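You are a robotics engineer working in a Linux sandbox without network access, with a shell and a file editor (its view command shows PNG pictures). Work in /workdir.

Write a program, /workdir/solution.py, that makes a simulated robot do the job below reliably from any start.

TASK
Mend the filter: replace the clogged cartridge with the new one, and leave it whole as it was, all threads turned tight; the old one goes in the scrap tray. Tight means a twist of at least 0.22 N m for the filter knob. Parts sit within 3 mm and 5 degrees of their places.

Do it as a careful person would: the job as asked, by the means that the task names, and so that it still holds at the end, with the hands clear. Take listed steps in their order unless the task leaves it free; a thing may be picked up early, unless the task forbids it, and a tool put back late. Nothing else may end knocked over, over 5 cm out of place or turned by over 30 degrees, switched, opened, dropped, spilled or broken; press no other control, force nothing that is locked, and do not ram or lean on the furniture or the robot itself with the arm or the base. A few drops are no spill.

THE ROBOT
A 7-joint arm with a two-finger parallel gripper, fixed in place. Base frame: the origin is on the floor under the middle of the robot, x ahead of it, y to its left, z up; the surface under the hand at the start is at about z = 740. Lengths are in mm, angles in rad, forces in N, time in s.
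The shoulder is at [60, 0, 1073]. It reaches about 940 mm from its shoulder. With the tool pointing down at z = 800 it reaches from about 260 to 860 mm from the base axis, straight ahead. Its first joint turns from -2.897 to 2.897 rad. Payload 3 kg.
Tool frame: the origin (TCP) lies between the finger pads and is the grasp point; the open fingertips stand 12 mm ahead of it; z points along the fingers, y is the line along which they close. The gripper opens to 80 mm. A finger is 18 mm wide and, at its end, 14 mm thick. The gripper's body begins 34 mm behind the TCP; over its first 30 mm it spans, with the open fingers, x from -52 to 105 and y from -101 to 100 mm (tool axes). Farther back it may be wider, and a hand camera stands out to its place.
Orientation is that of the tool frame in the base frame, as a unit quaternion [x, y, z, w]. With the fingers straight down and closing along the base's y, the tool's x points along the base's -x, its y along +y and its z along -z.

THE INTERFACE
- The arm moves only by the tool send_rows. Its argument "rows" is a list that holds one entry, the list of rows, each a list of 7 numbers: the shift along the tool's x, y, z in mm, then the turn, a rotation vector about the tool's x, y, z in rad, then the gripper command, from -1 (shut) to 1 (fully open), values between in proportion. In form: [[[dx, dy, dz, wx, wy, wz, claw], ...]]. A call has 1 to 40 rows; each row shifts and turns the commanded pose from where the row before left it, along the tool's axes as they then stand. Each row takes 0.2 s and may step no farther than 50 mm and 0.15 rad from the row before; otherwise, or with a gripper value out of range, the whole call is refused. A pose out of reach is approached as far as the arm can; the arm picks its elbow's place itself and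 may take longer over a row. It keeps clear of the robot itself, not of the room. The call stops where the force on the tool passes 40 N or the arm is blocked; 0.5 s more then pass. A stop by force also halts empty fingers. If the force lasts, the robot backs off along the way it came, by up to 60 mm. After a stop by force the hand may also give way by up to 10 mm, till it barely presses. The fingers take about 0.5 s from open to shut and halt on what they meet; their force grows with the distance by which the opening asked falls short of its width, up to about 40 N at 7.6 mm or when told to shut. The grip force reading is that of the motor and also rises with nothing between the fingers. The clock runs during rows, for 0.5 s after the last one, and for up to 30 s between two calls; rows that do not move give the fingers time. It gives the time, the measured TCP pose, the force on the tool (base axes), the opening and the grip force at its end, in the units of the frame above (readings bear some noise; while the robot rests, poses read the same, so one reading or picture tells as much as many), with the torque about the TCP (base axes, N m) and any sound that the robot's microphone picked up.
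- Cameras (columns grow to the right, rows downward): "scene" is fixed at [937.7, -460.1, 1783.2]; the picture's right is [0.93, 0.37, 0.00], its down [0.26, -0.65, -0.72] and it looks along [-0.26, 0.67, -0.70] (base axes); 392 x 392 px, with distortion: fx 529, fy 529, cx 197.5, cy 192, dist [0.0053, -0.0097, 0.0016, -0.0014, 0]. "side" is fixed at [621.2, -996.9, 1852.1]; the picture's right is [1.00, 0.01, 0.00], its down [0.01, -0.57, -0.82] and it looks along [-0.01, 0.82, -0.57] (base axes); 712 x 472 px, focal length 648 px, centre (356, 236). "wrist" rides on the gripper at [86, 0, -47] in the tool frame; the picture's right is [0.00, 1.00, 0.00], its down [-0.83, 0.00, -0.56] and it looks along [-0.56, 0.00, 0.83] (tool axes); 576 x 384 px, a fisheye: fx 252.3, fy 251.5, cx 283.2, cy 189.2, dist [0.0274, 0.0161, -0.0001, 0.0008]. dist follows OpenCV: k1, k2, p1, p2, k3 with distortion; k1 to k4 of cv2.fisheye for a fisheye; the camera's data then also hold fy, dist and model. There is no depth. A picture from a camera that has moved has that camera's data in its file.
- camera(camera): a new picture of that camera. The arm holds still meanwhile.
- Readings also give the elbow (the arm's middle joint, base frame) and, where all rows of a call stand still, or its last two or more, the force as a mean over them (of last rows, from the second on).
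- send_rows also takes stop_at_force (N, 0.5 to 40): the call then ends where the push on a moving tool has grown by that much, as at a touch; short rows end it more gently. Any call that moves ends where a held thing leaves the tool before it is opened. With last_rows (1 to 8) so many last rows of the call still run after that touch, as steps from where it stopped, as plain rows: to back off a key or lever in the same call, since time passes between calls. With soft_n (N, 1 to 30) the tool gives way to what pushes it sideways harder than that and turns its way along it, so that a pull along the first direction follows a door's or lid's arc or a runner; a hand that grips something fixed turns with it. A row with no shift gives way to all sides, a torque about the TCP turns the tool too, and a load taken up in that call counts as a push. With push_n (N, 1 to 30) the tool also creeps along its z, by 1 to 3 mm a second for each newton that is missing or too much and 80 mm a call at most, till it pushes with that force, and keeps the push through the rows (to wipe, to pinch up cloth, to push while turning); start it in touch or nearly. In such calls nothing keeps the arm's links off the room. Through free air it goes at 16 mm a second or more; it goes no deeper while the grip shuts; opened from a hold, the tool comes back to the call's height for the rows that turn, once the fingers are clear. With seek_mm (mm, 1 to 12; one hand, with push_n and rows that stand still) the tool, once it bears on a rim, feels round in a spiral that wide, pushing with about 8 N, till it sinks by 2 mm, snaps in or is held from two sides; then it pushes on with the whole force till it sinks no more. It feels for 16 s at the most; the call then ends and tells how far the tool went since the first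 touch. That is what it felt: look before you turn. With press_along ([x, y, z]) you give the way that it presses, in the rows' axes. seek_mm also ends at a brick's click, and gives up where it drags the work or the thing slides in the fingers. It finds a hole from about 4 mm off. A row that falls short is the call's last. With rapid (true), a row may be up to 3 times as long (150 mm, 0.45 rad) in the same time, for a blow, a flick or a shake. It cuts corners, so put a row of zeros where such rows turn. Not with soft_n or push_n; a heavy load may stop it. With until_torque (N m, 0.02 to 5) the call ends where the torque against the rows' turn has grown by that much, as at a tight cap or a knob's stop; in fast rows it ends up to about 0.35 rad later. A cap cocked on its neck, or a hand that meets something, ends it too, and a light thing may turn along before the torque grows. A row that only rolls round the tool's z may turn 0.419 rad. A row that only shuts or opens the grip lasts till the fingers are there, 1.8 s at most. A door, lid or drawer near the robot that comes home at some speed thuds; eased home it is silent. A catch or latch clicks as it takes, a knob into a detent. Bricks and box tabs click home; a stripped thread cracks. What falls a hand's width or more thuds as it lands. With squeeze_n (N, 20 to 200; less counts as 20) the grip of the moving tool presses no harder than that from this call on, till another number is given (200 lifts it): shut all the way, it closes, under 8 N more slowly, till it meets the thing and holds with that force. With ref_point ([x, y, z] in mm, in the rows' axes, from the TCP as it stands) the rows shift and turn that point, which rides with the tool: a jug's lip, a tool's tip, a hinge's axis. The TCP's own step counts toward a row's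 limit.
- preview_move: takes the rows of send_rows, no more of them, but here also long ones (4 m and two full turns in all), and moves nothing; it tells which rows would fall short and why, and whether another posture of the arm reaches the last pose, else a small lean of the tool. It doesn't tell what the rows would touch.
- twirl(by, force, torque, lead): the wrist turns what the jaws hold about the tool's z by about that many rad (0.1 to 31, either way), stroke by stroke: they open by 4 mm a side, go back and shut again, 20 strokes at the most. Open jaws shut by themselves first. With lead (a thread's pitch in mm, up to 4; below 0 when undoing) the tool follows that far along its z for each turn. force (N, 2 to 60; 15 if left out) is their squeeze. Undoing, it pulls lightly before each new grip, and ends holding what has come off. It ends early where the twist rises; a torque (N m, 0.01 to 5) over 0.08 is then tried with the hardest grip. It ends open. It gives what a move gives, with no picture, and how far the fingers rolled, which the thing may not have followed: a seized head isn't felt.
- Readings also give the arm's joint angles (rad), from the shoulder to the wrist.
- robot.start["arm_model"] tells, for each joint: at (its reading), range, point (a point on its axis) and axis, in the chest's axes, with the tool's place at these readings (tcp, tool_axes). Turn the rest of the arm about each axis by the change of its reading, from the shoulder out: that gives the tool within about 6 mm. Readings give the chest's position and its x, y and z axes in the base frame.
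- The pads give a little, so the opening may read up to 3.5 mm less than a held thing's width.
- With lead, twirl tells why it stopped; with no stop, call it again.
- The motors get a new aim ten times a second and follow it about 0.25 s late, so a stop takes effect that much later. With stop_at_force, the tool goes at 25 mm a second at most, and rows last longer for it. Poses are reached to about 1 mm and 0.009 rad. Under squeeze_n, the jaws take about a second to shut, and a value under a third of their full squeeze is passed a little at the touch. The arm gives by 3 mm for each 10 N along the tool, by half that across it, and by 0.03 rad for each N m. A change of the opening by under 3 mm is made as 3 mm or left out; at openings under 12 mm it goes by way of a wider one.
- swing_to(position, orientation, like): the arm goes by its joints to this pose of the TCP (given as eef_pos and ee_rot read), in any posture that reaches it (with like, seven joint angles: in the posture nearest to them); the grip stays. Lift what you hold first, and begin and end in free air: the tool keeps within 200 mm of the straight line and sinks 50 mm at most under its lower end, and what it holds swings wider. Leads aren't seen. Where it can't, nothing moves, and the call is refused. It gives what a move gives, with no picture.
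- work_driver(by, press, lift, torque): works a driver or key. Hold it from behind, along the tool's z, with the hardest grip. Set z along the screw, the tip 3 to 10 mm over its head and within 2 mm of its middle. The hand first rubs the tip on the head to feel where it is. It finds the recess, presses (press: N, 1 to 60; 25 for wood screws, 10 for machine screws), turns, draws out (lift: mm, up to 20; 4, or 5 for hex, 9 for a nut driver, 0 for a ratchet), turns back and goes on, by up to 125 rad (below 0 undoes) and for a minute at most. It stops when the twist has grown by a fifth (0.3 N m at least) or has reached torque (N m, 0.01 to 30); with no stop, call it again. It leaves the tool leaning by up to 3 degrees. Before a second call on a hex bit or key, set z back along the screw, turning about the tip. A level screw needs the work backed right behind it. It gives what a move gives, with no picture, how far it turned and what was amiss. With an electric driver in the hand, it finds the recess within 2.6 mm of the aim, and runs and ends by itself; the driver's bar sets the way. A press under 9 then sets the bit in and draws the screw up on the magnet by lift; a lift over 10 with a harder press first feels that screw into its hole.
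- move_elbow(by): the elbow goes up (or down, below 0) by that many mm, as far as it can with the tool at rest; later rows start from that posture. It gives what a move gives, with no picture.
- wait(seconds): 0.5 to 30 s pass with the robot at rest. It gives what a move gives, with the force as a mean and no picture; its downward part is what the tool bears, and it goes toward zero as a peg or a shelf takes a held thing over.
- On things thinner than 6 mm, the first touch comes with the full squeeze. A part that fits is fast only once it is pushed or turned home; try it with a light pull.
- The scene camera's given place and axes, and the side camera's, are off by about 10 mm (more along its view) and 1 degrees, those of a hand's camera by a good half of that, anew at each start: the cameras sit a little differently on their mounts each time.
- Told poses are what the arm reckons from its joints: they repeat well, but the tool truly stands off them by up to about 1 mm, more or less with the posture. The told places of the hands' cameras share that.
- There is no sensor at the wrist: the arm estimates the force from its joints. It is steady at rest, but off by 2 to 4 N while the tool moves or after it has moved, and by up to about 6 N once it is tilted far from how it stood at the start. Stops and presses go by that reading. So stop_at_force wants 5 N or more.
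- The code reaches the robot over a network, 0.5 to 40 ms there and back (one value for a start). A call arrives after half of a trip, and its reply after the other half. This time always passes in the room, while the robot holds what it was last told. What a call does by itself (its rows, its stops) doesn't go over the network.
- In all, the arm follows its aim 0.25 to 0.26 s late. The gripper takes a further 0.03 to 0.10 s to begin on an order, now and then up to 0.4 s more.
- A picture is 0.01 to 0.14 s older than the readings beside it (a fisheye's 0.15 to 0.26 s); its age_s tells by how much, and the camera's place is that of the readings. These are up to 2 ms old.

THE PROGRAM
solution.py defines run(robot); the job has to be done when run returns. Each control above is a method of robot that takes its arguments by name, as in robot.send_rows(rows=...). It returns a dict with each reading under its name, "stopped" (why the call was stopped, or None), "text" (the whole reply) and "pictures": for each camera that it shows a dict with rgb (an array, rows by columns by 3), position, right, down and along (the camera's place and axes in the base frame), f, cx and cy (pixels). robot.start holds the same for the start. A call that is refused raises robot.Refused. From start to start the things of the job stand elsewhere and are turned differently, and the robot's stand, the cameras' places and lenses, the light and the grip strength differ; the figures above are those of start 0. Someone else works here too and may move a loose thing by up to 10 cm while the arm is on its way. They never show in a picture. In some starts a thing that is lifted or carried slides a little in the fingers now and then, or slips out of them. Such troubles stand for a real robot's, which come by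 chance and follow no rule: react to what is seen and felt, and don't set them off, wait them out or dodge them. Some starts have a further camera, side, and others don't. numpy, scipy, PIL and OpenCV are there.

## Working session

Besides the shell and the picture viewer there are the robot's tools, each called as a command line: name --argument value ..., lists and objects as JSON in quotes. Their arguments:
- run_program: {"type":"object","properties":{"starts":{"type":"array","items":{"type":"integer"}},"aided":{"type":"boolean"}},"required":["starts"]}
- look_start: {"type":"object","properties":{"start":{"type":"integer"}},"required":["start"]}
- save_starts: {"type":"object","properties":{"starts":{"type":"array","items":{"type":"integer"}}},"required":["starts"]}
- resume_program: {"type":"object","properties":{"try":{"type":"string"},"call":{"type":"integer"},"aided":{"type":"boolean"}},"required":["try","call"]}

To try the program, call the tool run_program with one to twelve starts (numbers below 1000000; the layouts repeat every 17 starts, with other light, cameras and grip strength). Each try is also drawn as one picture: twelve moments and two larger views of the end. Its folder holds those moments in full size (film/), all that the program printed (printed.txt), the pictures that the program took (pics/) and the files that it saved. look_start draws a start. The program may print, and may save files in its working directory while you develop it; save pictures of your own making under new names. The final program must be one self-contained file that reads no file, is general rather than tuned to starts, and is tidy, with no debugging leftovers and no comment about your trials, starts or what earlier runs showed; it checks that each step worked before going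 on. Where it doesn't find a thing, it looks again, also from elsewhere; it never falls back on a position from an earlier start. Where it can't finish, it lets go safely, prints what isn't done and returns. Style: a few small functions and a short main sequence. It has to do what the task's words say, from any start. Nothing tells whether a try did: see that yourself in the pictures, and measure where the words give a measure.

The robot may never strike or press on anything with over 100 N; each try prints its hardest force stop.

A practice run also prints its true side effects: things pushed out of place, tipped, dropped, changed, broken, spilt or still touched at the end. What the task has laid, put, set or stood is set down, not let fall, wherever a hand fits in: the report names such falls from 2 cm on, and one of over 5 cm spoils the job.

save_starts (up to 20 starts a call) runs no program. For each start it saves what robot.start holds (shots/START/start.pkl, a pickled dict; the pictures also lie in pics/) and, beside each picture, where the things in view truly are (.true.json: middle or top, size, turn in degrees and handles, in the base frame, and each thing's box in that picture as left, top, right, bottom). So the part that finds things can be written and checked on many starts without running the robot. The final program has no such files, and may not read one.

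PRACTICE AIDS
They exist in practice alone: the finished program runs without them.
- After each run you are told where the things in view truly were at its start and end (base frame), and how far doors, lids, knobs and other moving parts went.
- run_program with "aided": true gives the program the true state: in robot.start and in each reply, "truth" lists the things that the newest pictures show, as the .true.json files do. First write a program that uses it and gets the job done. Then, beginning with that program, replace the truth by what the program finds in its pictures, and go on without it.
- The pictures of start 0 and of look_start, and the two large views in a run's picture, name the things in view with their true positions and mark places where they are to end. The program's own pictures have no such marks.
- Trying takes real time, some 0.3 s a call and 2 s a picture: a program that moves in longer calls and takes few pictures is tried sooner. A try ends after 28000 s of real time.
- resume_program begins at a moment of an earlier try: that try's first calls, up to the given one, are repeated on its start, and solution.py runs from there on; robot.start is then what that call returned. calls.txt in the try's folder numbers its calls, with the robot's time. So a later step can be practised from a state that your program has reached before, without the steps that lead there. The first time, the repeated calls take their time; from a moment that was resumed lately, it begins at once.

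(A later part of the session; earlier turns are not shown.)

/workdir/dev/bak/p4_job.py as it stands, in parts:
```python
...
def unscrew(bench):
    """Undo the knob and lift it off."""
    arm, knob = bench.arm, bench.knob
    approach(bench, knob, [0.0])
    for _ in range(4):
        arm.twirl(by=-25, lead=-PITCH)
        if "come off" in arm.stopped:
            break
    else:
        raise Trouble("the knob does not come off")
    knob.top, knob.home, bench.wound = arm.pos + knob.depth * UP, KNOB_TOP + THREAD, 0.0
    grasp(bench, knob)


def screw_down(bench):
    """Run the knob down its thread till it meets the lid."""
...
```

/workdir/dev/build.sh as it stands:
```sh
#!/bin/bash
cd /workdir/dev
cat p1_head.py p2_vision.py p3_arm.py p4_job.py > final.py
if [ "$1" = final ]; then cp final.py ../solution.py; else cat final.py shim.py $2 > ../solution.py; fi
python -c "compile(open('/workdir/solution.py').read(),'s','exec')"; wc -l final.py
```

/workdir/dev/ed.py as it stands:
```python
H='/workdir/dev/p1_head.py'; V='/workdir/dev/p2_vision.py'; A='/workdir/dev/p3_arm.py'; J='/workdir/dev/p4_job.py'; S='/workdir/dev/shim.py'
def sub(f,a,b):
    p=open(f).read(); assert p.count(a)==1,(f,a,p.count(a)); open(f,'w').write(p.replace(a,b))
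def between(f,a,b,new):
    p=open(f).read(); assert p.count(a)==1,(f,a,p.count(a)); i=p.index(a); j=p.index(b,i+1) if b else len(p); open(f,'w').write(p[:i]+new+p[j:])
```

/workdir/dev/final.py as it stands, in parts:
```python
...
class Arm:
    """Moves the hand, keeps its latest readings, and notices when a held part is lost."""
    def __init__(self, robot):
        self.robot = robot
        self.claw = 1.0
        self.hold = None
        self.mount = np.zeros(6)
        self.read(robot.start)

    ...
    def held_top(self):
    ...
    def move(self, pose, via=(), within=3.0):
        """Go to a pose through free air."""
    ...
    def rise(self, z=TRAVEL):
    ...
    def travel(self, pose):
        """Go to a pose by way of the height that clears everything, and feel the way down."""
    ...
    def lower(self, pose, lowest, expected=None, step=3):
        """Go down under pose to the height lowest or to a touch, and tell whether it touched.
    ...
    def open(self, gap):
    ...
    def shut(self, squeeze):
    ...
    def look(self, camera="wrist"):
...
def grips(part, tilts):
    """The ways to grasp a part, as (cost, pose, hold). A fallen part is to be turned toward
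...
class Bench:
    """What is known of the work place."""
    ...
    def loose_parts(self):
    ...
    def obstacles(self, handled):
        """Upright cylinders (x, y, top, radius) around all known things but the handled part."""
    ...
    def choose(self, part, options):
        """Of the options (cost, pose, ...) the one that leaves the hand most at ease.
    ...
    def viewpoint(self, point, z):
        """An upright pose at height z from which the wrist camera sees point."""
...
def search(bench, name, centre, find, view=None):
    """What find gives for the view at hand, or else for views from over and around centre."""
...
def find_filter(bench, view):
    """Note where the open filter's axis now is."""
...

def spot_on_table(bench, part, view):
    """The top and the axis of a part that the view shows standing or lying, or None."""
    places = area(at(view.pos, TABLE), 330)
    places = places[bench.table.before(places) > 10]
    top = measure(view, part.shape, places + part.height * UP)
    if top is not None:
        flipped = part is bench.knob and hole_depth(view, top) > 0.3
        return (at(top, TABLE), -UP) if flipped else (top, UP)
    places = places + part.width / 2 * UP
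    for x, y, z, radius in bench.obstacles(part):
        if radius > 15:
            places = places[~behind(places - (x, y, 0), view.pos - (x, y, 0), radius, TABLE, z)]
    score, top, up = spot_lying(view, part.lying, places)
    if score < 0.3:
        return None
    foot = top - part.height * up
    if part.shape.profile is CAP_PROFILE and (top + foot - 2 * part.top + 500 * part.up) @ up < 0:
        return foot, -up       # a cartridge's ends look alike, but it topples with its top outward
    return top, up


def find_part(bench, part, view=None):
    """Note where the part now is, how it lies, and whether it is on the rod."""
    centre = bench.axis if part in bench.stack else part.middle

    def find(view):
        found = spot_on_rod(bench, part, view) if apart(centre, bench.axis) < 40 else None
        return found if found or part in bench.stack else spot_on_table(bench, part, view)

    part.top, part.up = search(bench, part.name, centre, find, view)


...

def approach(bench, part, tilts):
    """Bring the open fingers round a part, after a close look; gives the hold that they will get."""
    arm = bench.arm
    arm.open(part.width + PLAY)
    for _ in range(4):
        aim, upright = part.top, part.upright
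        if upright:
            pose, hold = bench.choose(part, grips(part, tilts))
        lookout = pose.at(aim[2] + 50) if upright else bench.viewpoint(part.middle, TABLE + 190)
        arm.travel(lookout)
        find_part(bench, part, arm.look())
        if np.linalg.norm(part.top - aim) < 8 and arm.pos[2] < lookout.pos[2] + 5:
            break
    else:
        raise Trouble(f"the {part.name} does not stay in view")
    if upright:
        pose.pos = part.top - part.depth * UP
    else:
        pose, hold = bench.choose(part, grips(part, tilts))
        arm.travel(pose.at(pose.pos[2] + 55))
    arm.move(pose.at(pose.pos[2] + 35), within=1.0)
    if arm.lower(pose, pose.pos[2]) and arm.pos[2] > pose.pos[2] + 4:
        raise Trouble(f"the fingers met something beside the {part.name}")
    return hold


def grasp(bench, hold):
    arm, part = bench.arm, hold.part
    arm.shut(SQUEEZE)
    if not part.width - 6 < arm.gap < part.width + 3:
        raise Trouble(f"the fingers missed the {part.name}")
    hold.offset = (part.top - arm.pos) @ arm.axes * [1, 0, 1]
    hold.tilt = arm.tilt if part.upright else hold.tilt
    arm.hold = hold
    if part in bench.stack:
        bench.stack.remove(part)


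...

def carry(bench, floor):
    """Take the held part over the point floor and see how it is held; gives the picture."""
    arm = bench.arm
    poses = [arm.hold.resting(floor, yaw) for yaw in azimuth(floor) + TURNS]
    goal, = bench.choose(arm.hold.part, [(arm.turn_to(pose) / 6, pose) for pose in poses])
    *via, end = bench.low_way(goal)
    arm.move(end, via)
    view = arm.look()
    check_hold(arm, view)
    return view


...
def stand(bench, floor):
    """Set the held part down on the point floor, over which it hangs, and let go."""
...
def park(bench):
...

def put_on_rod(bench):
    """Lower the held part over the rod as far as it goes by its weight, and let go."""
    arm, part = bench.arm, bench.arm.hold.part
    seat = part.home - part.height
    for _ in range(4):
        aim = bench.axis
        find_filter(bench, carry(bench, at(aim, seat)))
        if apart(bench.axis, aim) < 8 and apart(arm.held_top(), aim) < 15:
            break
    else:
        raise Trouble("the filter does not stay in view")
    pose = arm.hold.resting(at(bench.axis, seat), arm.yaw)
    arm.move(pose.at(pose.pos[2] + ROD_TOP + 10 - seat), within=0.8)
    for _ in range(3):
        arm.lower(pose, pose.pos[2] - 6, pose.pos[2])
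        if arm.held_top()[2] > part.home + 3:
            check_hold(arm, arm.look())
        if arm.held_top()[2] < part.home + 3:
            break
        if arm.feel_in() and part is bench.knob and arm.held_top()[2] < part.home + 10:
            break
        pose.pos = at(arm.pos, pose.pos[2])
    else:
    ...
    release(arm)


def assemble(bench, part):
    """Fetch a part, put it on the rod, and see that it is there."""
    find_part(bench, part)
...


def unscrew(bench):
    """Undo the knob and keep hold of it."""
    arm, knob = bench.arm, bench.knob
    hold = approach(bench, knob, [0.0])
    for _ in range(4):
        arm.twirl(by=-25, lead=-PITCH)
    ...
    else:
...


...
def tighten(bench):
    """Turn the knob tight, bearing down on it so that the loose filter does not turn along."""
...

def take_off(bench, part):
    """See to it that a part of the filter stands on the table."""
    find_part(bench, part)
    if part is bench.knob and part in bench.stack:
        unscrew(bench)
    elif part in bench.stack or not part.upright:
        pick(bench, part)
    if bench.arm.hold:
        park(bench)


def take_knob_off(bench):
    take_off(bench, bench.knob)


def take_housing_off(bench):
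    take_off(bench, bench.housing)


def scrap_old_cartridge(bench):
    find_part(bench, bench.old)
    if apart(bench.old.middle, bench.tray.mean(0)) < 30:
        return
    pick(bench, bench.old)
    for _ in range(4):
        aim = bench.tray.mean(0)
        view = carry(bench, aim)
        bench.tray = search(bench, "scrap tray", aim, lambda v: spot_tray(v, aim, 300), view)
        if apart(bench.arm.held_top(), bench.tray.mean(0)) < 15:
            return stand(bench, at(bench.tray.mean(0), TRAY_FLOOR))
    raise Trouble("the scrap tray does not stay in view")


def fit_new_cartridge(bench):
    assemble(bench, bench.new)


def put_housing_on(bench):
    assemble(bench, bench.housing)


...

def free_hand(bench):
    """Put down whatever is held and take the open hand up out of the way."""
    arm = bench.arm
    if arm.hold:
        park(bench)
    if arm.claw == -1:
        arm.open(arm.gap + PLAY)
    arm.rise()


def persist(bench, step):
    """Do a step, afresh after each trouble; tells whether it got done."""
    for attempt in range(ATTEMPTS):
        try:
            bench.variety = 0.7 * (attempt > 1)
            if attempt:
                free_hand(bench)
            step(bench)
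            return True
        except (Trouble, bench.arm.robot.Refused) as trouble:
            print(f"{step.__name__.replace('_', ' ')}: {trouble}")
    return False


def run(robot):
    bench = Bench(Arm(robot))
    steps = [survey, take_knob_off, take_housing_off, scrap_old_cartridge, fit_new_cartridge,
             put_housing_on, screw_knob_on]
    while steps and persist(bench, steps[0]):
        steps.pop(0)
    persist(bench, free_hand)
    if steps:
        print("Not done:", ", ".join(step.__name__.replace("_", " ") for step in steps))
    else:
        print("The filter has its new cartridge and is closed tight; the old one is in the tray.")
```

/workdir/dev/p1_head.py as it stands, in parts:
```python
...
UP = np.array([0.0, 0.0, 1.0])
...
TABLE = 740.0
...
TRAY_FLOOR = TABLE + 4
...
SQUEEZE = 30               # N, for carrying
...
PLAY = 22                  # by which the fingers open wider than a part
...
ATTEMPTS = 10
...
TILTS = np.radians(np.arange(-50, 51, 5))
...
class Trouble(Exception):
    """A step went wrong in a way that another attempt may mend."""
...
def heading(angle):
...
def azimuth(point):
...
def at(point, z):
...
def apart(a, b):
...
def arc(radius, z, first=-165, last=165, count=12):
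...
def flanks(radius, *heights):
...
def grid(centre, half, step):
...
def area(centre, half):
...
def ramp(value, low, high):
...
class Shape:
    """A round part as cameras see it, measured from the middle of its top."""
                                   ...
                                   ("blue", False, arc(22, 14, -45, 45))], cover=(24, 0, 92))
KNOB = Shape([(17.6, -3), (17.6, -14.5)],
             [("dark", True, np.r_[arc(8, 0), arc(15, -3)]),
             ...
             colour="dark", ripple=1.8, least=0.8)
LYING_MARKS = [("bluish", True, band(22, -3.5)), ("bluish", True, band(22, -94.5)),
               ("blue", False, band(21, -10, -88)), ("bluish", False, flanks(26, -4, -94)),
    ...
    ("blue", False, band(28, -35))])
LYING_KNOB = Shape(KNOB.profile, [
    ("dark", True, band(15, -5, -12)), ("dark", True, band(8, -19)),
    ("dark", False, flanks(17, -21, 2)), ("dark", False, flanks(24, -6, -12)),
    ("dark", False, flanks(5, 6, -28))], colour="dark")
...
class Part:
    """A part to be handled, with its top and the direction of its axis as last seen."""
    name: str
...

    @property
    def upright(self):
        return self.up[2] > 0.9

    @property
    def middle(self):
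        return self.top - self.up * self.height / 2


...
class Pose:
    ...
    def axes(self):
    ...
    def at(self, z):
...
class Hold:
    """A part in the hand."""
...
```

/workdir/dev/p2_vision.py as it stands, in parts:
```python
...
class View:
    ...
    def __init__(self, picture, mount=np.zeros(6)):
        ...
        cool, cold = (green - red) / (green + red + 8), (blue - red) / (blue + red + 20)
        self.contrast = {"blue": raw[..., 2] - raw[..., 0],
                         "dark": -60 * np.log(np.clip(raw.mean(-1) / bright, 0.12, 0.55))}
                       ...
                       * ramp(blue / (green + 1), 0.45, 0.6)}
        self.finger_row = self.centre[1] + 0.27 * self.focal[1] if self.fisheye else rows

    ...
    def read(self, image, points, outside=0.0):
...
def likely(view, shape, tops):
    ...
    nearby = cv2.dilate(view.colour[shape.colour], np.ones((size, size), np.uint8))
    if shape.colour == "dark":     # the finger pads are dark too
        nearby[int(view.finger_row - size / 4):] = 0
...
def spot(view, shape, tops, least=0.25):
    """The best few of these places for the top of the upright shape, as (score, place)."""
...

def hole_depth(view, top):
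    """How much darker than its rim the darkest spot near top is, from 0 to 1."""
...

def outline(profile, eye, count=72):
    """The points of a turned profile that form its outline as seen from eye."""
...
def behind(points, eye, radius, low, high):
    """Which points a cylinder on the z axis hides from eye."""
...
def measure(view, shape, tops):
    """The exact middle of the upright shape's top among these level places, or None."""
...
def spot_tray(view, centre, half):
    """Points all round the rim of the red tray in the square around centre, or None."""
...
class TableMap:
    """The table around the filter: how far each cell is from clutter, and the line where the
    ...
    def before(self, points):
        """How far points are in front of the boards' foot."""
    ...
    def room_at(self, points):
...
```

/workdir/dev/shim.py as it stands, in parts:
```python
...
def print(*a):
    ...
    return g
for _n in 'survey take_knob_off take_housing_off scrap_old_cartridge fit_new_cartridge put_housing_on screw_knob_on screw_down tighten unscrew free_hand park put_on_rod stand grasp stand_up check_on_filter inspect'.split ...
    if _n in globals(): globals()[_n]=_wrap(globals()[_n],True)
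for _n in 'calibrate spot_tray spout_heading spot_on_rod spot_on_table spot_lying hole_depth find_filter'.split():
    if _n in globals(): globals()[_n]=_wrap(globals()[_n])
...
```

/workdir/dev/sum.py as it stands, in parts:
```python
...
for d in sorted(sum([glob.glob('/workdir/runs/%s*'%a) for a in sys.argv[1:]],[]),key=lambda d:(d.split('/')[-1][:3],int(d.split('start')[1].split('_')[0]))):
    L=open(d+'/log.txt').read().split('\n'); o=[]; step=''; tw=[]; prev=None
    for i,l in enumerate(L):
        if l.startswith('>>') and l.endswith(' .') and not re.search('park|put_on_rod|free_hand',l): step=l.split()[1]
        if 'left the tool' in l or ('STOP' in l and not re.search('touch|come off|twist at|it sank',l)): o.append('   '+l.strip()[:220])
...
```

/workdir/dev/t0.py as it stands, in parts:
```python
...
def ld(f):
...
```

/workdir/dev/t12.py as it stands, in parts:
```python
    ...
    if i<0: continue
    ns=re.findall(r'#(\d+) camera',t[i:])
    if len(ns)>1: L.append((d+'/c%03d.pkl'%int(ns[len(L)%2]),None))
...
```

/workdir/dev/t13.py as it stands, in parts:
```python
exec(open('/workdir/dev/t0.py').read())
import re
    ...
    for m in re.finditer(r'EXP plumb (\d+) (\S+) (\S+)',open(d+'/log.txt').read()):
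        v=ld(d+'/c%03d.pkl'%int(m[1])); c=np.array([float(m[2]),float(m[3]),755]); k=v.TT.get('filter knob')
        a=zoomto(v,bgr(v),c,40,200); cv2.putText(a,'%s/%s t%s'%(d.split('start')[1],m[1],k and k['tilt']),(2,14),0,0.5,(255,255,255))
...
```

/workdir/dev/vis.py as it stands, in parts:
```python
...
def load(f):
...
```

View /workdir/dev/v.png

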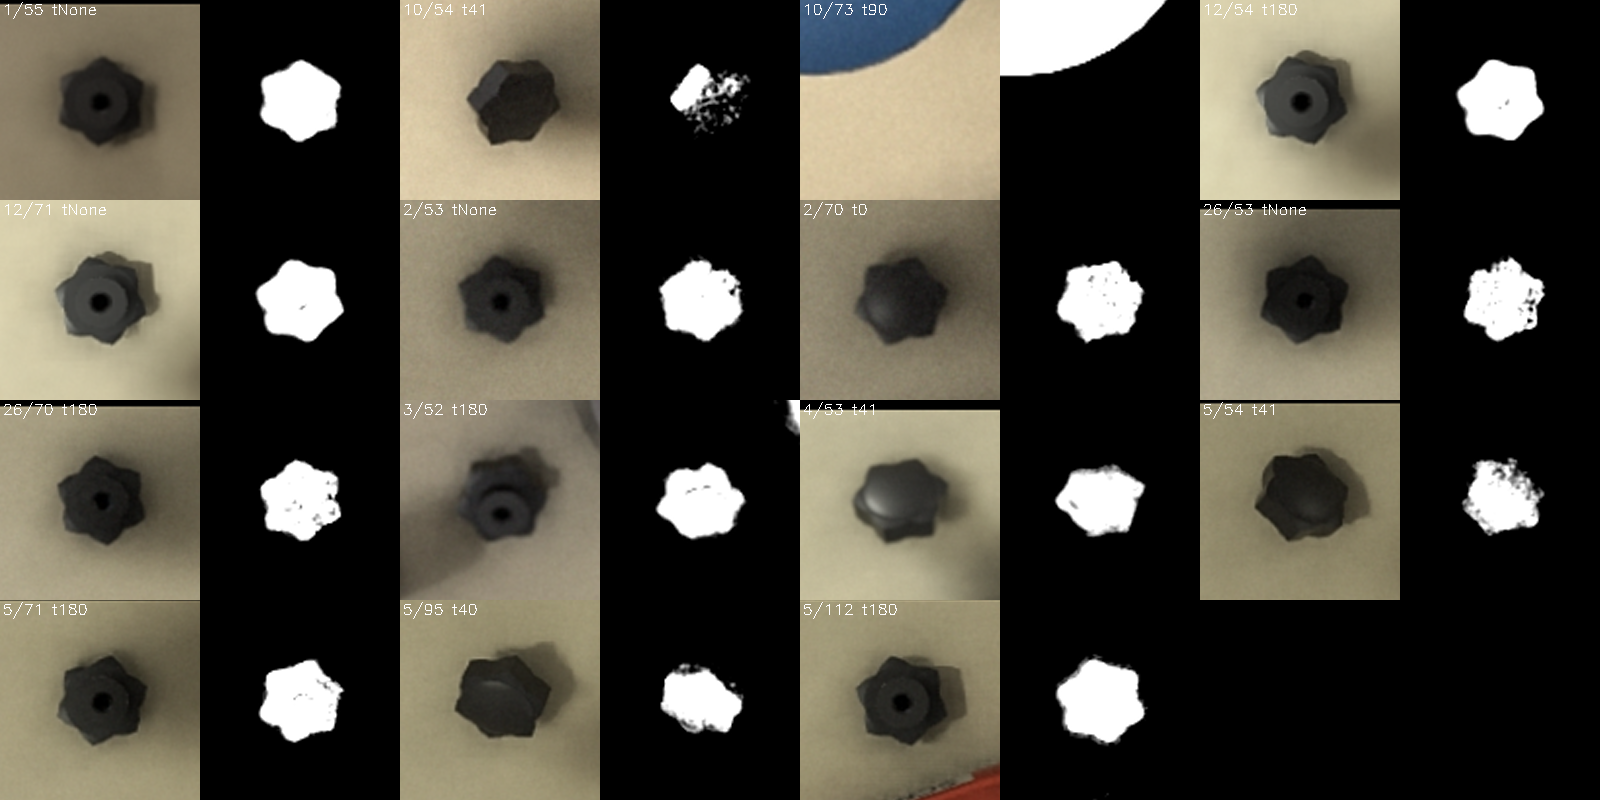

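```bash
cd /workdir/dev && cat > e3.py <<'E'
from ed import *
# ---- shapes and colours
between(H,'KNOB = Shape([(17.6','LYING_MARKS','''KNOB_PROFILE = [(17.6, -3), (17.6, -14.5)]
KNOB = Shape(KNOB_PROFILE,
             [("black", True, np.r_[arc(8, 0), arc(14, -3)]),
              ("blue", False, arc(12, 0)),
              ("black", False, np.r_[arc(25, -3, 60, 300), arc(26, -16, -60, 60, 6)])],
             colour="black", ripple=1.8, least=0.7)
DROPPED_KNOB = Shape(KNOB_PROFILE, [("black", True, np.r_[arc(4, 0), arc(9, 0)]),
                                    ("bluish", False, arc(26, 0)),
                                    ("black", False, arc(26, 0)), ("black", False, arc(30, 0))],
                     colour="black")
''')
between(H,'LYING_KNOB = Shape(','SPOUT =','''LYING_KNOB = Shape(KNOB_PROFILE, [
    ("black", True, flanks(14, -5, -9, -12)), ("black", True, flanks(7, -3, -10, -19)),
    ("black", False, flanks(15, -18, -20)), ("black", False, flanks(22, -6, -12)),
    ("black", False, flanks(4, 4)), ("black", False, flanks(4, -26))], colour="black")
''')
sub(H,'''    @property
    def middle(self):
        return self.top - self.up * self.height / 2
''','''    @property
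    def middle(self):
        return self.top - self.up * self.height / 2

    def doubt(self):
        """Stop counting on the part being upright."""
        self.up = 0 * UP if self.upright else self.up
''')
sub(H,'''with its top and the direction of its axis as last seen."""''','''with its top and its axis (zero if in doubt) as last seen."""''')
between(V,'        self.contrast = {"blue"','        self.finger_row','''        colder, shade = cold - np.median(cold[centre]), value / bright
        self.contrast = {"blue": raw[..., 2] - raw[..., 0],
                         "black": -60 * np.log(np.clip(raw.mean(-1) / bright, 0.12, 0.55))}
        self.colour = {"blue": ramp(cold, 0.04, 0.17),
                       "bluish": ramp(colder, 0.12, 0.22),
                       "dark": ramp(shade, 0.62, 0.42),
                       "black": np.maximum(ramp(shade, 0.42, 0.3),
                                           ramp(colder, 0.025, 0.06) * ramp(shade, 0.95, 0.75)),
                       "brown": ramp(-cool, 0.11, 0.2),
                       "teal": ramp(cool - np.median(cool[centre]), 0.02, 0.045),
                       "red": ramp((red - green) / (red + green + 20), 0.27, 0.35)
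                       * ramp(blue / (green + 1), 0.45, 0.6)}
''')
sub(V,'''    if shape.colour == "dark":     # the finger pads are dark too''','''    if shape.colour == "black":    # so are the finger pads''')
between(V,'def hole_depth(','def outline','''def spot_dropped_knob(view, places):
    """The top and the axis of the knob, whichever way it lies, or None. The axis is zero where
    the dome is up, since a knob that leans on its hub then looks much like an upright one."""
    found = spot(view, DROPPED_KNOB, places + 16 * UP, least=0.5)
    if not found:
        return None
    cells = grid(found[0][1], 26, 1.0).reshape(-1, 3)
    middle = np.average(cells, 0, view.read(view.colour["black"], cells) > 0.7)
    score, top, up = spot_lying(view, LYING_KNOB, area(middle + UP, 16))
    if score > 0.3:
        return top, up
    shade, spots = view.rgb.mean(-1) + 4, grid(at(middle, TABLE + 22), 6, 0.5).reshape(-1, 1, 3)
    hubs = np.percentile(view.read(shade, spots + arc(7.5, 0), 1.0), 20, axis=1)
    holes = view.read(shade, spots + arc(1.5, 0), 1.0).mean(1) / hubs
    if holes.min() < 0.7:
        return at(spots[holes.argmin(), 0], TABLE), -UP
    return at(middle, TABLE + 22), 0 * UP


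''')
# ---- arm
sub(A,'''            self.hold = None
            raise Trouble''','''            part.doubt()
            self.hold = None
            raise Trouble''')
# ---- job
between(J,'def spot_on_table(','def find_part','''def spot_on_table(bench, part, view):
    """The top and the axis of a part that the view shows on the table, or None."""
    places = area(at(view.pos, TABLE), 330)
    places = places[bench.table.before(places) > 10]
    if part is bench.knob and not part.upright:
        return spot_dropped_knob(view, places[bench.table.room_at(places) > 0])
    top = measure(view, part.shape, places + part.height * UP)
    if top is not None or part.upright:
        return None if top is None else (top, UP)
    places = places + part.width / 2 * UP
    for x, y, z, radius in bench.obstacles(part):
        if radius > 15:
            places = places[~behind(places - (x, y, 0), view.pos - (x, y, 0), radius, TABLE, z)]
    score, top, up = spot_lying(view, part.lying, places)
    if score < 0.25:
        return None
    foot = top - part.height * up
    if part is not bench.housing and (top + foot - 2 * part.top + 500 * part.up) @ up < 0:
        return foot, -up       # a cartridge's ends look alike, but it topples with its top outward
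    return top, up


''')
between(J,'def approach(','def carry(','''def reach_down(arm, pose, part, slack=4):
    """Lower the open fingers round a part from just above it."""
    arm.move(pose.at(pose.pos[2] + 35), within=1.0)
    if arm.lower(pose, pose.pos[2]) and arm.pos[2] > pose.pos[2] + slack:
        raise Trouble(f"the fingers met something beside the {part.name}")


def approach(bench, part, tilts):
    """Bring the open fingers round an upright part, looking once more from just above it."""
    arm = bench.arm
    arm.open(part.width + PLAY)
    for _ in range(4):
        aim = part.top
        pose, _ = bench.choose(part, grips(part, tilts))
        arm.travel(pose.at(aim[2] + 50))
        find_part(bench, part, arm.look())
        if np.linalg.norm(part.top - aim) < 8 and arm.pos[2] < aim[2] + 55:
            pose.pos = part.top - part.depth * UP
            return reach_down(arm, pose, part)
    raise Trouble(f"the {part.name} does not stay in view")


def grasp(bench, part, hold=None):
    arm = bench.arm
    arm.shut(SQUEEZE)
    if not part.width - 6 < arm.gap < part.width + 3:
        raise Trouble(f"the fingers missed the {part.name}")
    arm.hold = hold or Hold(part, (part.top - arm.pos) @ arm.axes * [1, 0, 1], arm.tilt)
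    if part in bench.stack:
        bench.stack.remove(part)


def pick(bench, part):
    approach(bench, part, TILTS)
    grasp(bench, part)


''')
sub(J,'''    hold = approach(bench, knob, [0.0])
''','''    approach(bench, knob, [0.0])
''')
sub(J,'''    grasp(bench, hold)


def screw_down''','''    grasp(bench, knob)


def screw_down''')
sub(J,'''def put_on_rod(bench):''','''def look_down_on(bench, part):
    """Look at a part from straight above till it is seen at rest."""
    for _ in range(4):
        aim = part.middle
        bench.arm.travel(bench.viewpoint(aim + 40 * heading(azimuth(aim)), TABLE + 190))
        find_part(bench, part, bench.arm.look())
        if apart(part.middle, aim) < 8 and bench.arm.pos[2] < TABLE + 200:
            return
    raise Trouble(f"the {part.name} does not stay in view")


def pat(bench, knob):
    """Touch the knob's dome with the shut fingers, which rights it if it leans on its hub."""
    arm, knob.up = bench.arm, UP
    pose, _ = bench.choose(knob, grips(knob, TILTS))
    pose.pos = knob.top - 12 * pose.axes[:, 2]
    arm.shut(SQUEEZE)
    arm.travel(pose.at(pose.pos[2] + 40))
    arm.lower(pose, pose.pos[2] + 1, step=2)
    arm.rise()


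def stand_up(bench, part):
    """Find a part, and put it back on its foot if it has fallen over."""
    arm = bench.arm
    find_part(bench, part)
    for _ in range(8):
        if not part.upright:
            look_down_on(bench, part)
        if part.upright:
            return
        if part.up.any():
            pose, hold = bench.choose(part, grips(part, TILTS))
            arm.open(part.width + PLAY)
            arm.travel(pose.at(pose.pos[2] + 60))
            reach_down(arm, pose, part, slack=part.width / 3)
            grasp(bench, part, hold)
            park(bench)
            part.doubt()
        else:
            pat(bench, part)
            find_part(bench, part)
    raise Trouble(f"the {part.name} does not stay upright")


def make_room(bench, part):
    """Move away any tall part that stands close to a part on the table."""
    for other in (bench.housing, bench.new):
        if (other is not part and {part, other} <= set(bench.loose_parts())
                and apart(other.top, part.middle) < 150):
            stand_up(bench, other)
            pick(bench, other)
            park(bench)


def put_on_rod(bench):''')
sub(J,'''        find_filter(bench, carry(bench, at(aim, seat)))
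''','''        view = carry(bench, at(aim, seat))
        if arm.hold.offset[2] > 1:
            raise Trouble(f"the {part.name} has slid to the fingertips")
        find_filter(bench, view)
''')
between(J,'def assemble(','def unscrew','')
between(J,'def take_off(','def free_hand','''def take_off(bench, part):
    """See to it that a part of the filter stands on the table."""
    stand_up(bench, part)
    if part in bench.stack:
        if part is bench.knob:
            unscrew(bench)
        else:
            pick(bench, part)
        park(bench)


def scrap(bench, part):
    """Stand a part in the scrap tray, unless it is there already."""
    find_part(bench, part)
    if apart(part.middle, bench.tray.mean(0)) < 25:
        return
    stand_up(bench, part)
    pick(bench, part)
    for _ in range(4):
        aim = bench.tray.mean(0)
        view = carry(bench, aim)
        bench.tray = search(bench, "scrap tray", aim, lambda v: spot_tray(v, aim, 300), view)
        if apart(bench.arm.held_top(), bench.tray.mean(0)) < 15:
            return stand(bench, at(bench.tray.mean(0), TRAY_FLOOR))
    raise Trouble("the scrap tray does not stay in view")


def put_on(bench, part):
    """Fetch a part, put it on the rod, and see that it is there."""
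    stand_up(bench, part)
    pick(bench, part)
    put_on_rod(bench)
    find_part(bench, part)
    if part not in bench.stack:
        raise Trouble(f"the {part.name} is not on the rod")


def screw_on(bench, knob):
    if not bench.wound:
        put_on(bench, knob)
    screw_down(bench)
    tighten(bench)


''')
between(J,'def free_hand(',None,'''def free_hand(bench):
    """Put down whatever is held and take the open hand up out of the way."""
    arm = bench.arm
    if arm.hold:
        park(bench)
    if arm.claw == -1:
        arm.open(arm.gap + PLAY)
    arm.rise()


def persist(bench, name, step, *parts):
    """Do a step, afresh after each trouble; tells whether it got done."""
    for attempt in range(ATTEMPTS):
        try:
            bench.variety = 0.7 * (attempt > 1)
            if attempt:
                free_hand(bench)
                for part in set(parts) & set(bench.loose_parts()):
                    part.doubt()
                    if attempt > 1:
                        make_room(bench, part)
            step(bench, *parts)
            return True
        except (Trouble, bench.arm.robot.Refused) as trouble:
            print(f"Trying to {name}: {trouble}")
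    return False


def run(robot):
    bench = Bench(Arm(robot))
    steps = [("find the parts", survey),
             ("take the knob off", take_off, bench.knob),
             ("take the housing off", take_off, bench.housing),
             ("scrap the clogged cartridge", scrap, bench.old),
             ("fit the new cartridge", put_on, bench.new),
             ("put the housing on", put_on, bench.housing),
             ("screw the knob on", screw_on, bench.knob)]
    while steps and persist(bench, *steps[0]):
        steps.pop(0)
    persist(bench, "free the hand", free_hand)
    if steps:
        print("Not done:", ", ".join(step[0] for step in steps))
    else:
        print("The filter has its new cartridge and is closed tight; the old one is in the tray.")
''')
sub(J,'''    for other in (bench.housing, bench.new):
        if (other is not part and {part, other} <= set(bench.loose_parts())
                and apart(other.top, part.middle) < 150):
''','''    for other in set(bench.loose_parts()) & {bench.housing, bench.new} - {part}:
        if apart(other.top, part.middle) < 150:
''')
sub(S,"'survey take_knob_off take_housing_off scrap_old_cartridge fit_new_cartridge put_housing_on screw_knob_on screw_down tighten unscrew free_hand park put_on_rod stand grasp stand_up check_on_filter inspect'","'survey take_off scrap put_on screw_on screw_down tighten unscrew free_hand park put_on_rod stand grasp pat look_down_on make_room'")
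sub(S,"spot_lying hole_depth","spot_lying spot_dropped_knob")
sub('/workdir/dev/sum.py',"""if l.startswith('>>') and l.endswith(' .') and not re.search('park|put_on_rod|free_hand',l): step=l.split()[1]""","""if re.match('>> (take_off|scrap|put_on|tighten) ',l): step=l.split()[1] if 'tighten' in l else l.split()[1][:3]+'-'+l.split()[3][:4]
        if re.match('>> (pat|make_room|grasp.*Hold)',l): o.append('   '+l[:150])""")
E
python e3.py && ./build.sh && cat > t14.py <<'E'
exec(open('/workdir/dev/t0.py').read())
import re
_sl=spot_lying
def spot_lying(*a):
    global S; r=_sl(*a); S=r[0]; return r
for d in sorted(glob.glob('/workdir/runs/018*')):
    t=open(d+'/log.txt').read()
    for n in re.findall(r'#(\d+) camera',t[t.find('EXP'):]) if 'EXP' in t else []:
        v=ld(d+'/c%03d.pkl'%int(n)); k=v.TT.get('filter knob'); s=pickle.load(open(sorted(glob.glob(d+'/state*'))[-1],'rb'))
        T=TableMap.__new__(TableMap); T.__dict__.update(s['table']); P=area(at(v.pos,TABLE),330); P=P[(T.before(P)>10)&(T.room_at(P)>0)]; S=0
        r=spot_dropped_knob(v,P)
        print(d.split('_')[1],n,'z%.0f'%(v.pos[2]-740),k and (k['centre'],k['tilt']),'->',r and ((r[0]-r[1]*11).round(),r[1]),'%.2f'%S)
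E
python t14.py
```

```text
1266 final.py
start1 51 z356 None -> (array([334., 430., 751.]), array([-0., -0., -1.])) 0.21
start1 53 z237 None -> (array([334., 430., 751.]), array([-0., -0., -1.])) 0.16
start1 55 z218 None -> (array([334., 430., 751.]), array([-0., -0., -1.])) 0.19
start10 50 z360 ([636.0, 34.0, 754.0], 41) -> (array([635.,  36., 757.]), array([0.6, 0.8, 0. ])) 0.82
start10 52 z240 ([636.0, 34.0, 754.0], 41) -> (array([635.,  35., 757.]), array([0.7, 0.8, 0. ])) 0.71
start10 54 z220 ([636.0, 34.0, 754.0], 41) -> (array([636.,  37., 762.]), array([0., 0., 0.])) 0.23
start10 67 z359 ([637.0, 29.0, 758.0], 90) -> (array([636.,  32., 757.]), array([-0.9,  0.4,  0. ])) 0.70
start10 69 z358 ([637.0, 29.0, 758.0], 90) -> (array([634.,  30., 757.]), array([-0.9,  0.4,  0. ])) 0.74
start10 71 z241 ([637.0, 29.0, 758.0], 90) -> (array([857., 109., 762.]), array([0., 0., 0.])) 0.11
start10 73 z221 ([637.0, 29.0, 758.0], 90) -> (array([852., 110., 762.]), array([0., 0., 0.])) 0.10
start11 51 z353 ([195.0, -46.0, 64.0], 90) -> (array([647., 148., 762.]), array([0., 0., 0.])) 0.11
start11 53 z353 ([195.0, -46.0, 64.0], 90) -> None 0.00
start12 50 z359 ([462.0, 144.0, 751.0], 180) -> (array([460., 144., 751.]), array([-0., -0., -1.])) 0.26
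start12 52 z240 ([462.0, 144.0, 751.0], 180) -> (array([461., 144., 751.]), array([-0., -0., -1.])) 0.25
start12 54 z221 ([462.0, 144.0, 751.0], 180) -> (array([462., 145., 751.]), array([-0., -0., -1.])) 0.10
start12 67 z359 None -> (array([375., 176., 751.]), array([-0., -0., -1.])) 0.19
start12 69 z241 None -> (array([376., 176., 751.]), array([-0., -0., -1.])) 0.24
start12 71 z220 None -> (array([376., 176., 751.]), array([-0., -0., -1.])) 0.17
start12 87 z359 ([464.0, 213.0, 758.0], 90) -> (array([463., 213., 757.]), array([-1. , -0.1,  0. ])) 0.78
start12 89 z359 ([464.0, 213.0, 758.0], 90) -> (array([459., 212., 757.]), array([ 0.9, -0.5,  0. ])) 0.45
start2 49 z367 None -> (array([ 366., -311.,  757.]), array([-1. ,  0.1,  0. ])) 0.55
start2 51 z249 None -> (array([ 366., -314.,  751.]), array([-0., -0., -1.])) 0.25
start2 53 z228 None -> (array([ 366., -314.,  751.]), array([-0., -0., -1.])) 0.20
start2 66 z366 ([495.0, -397.0, 751.0], 0) -> (array([ 492., -393.,  757.]), array([-0.8, -0.5,  0. ])) 0.44
start2 68 z248 ([495.0, -397.0, 751.0], 0) -> (array([ 493., -395.,  762.]), array([0., 0., 0.])) 0.12
start2 70 z229 ([495.0, -397.0, 751.0], 0) -> (array([ 494., -395.,  762.]), array([0., 0., 0.])) 0.14
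start26 49 z359 None -> (array([579., -16., 751.]), array([-0., -0., -1.])) 0.23
start26 51 z242 None -> (array([579., -17., 751.]), array([-0., -0., -1.])) 0.24
start26 53 z222 None -> (array([579., -16., 751.]), array([-0., -0., -1.])) 0.10
start26 66 z360 ([550.0, 73.0, 751.0], 180) -> (array([548.,  74., 757.]), array([-0.7, -0.7,  0. ])) 0.45
start26 68 z242 ([550.0, 73.0, 751.0], 180) -> (array([549.,  73., 751.]), array([-0., -0., -1.])) 0.26
start26 70 z222 ([550.0, 73.0, 751.0], 180) -> (array([550.,  73., 751.]), array([-0., -0., -1.])) 0.16
start26 86 z361 ([623.0, 109.0, 758.0], 90) -> (array([622., 110., 757.]), array([-1. ,  0.3,  0. ])) 0.96
start26 88 z360 ([623.0, 109.0, 758.0], 90) -> (array([622., 111., 757.]), array([ 0.4, -0.9,  0. ])) 0.37
start3 48 z355 ([848.0, 86.0, 751.0], 180) -> (array([845.,  84., 751.]), array([-0., -0., -1.])) 0.23
start3 50 z236 ([848.0, 86.0, 751.0], 180) -> (array([846.,  85., 751.]), array([-0., -0., -1.])) 0.11
start3 52 z218 ([848.0, 86.0, 751.0], 180) -> (array([847.,  85., 751.]), array([-0., -0., -1.])) 0.10
start4 49 z347 ([626.0, 210.0, 754.0], 41) -> (array([624., 208., 762.]), array([0., 0., 0.])) 0.24
start4 51 z229 ([626.0, 210.0, 754.0], 41) -> (array([624., 209., 762.]), array([0., 0., 0.])) 0.23
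start4 53 z210 ([626.0, 210.0, 754.0], 41) -> (array([623., 209., 757.]), array([ 1. , -0.1,  0. ])) 0.30
start5 50 z358 ([459.0, 193.0, 754.0], 41) -> (array([455., 193., 762.]), array([0., 0., 0.])) 0.28
start5 52 z241 ([459.0, 193.0, 754.0], 41) -> (array([455., 193., 762.]), array([0., 0., 0.])) 0.10
start5 54 z221 ([459.0, 193.0, 754.0], 41) -> (array([455., 193., 762.]), array([0., 0., 0.])) 0.20
start5 67 z359 ([568.0, 79.0, 751.0], 180) -> (array([567.,  79., 751.]), array([-0., -0., -1.])) 0.27
start5 69 z241 ([568.0, 79.0, 751.0], 180) -> (array([567.,  79., 751.]), array([-0., -0., -1.])) 0.14
start5 71 z221 ([568.0, 79.0, 751.0], 180) -> (array([567.,  79., 751.]), array([-0., -0., -1.])) 0.14
start5 89 z358 ([598.0, 185.0, 754.0], 40) -> (array([595., 185., 757.]), array([ 1. , -0.2,  0. ])) 0.45
start5 91 z359 ([598.0, 185.0, 754.0], 40) -> (array([587., 179., 757.]), array([-0.4,  0.9,  0. ])) 0.32
start5 93 z240 ([598.0, 185.0, 754.0], 40) -> (array([595., 186., 757.]), array([ 1. , -0.2,  0. ])) 0.42
start5 95 z221 ([598.0, 185.0, 754.0], 40) -> (array([598., 185., 762.]), array([0., 0., 0.])) 0.22
start5 108 z359 ([433.0, 309.0, 751.0], 180) -> (array([432., 308., 751.]), array([-0., -0., -1.])) 0.10
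start5 110 z241 ([433.0, 309.0, 751.0], 180) -> (array([432., 308., 751.]), array([-0., -0., -1.])) 0.10
start5 112 z220 ([433.0, 309.0, 751.0], 180) -> (array([432., 309., 751.]), array([-0., -0., -1.])) 0.10
start7 50 z357 ([533.0, -520.0, 11.0], 180) -> (array([756., 176., 757.]), array([ 0.9, -0.3,  0. ])) 0.65
start7 52 z356 ([533.0, -520.0, 11.0], 180) -> None 0.00
```

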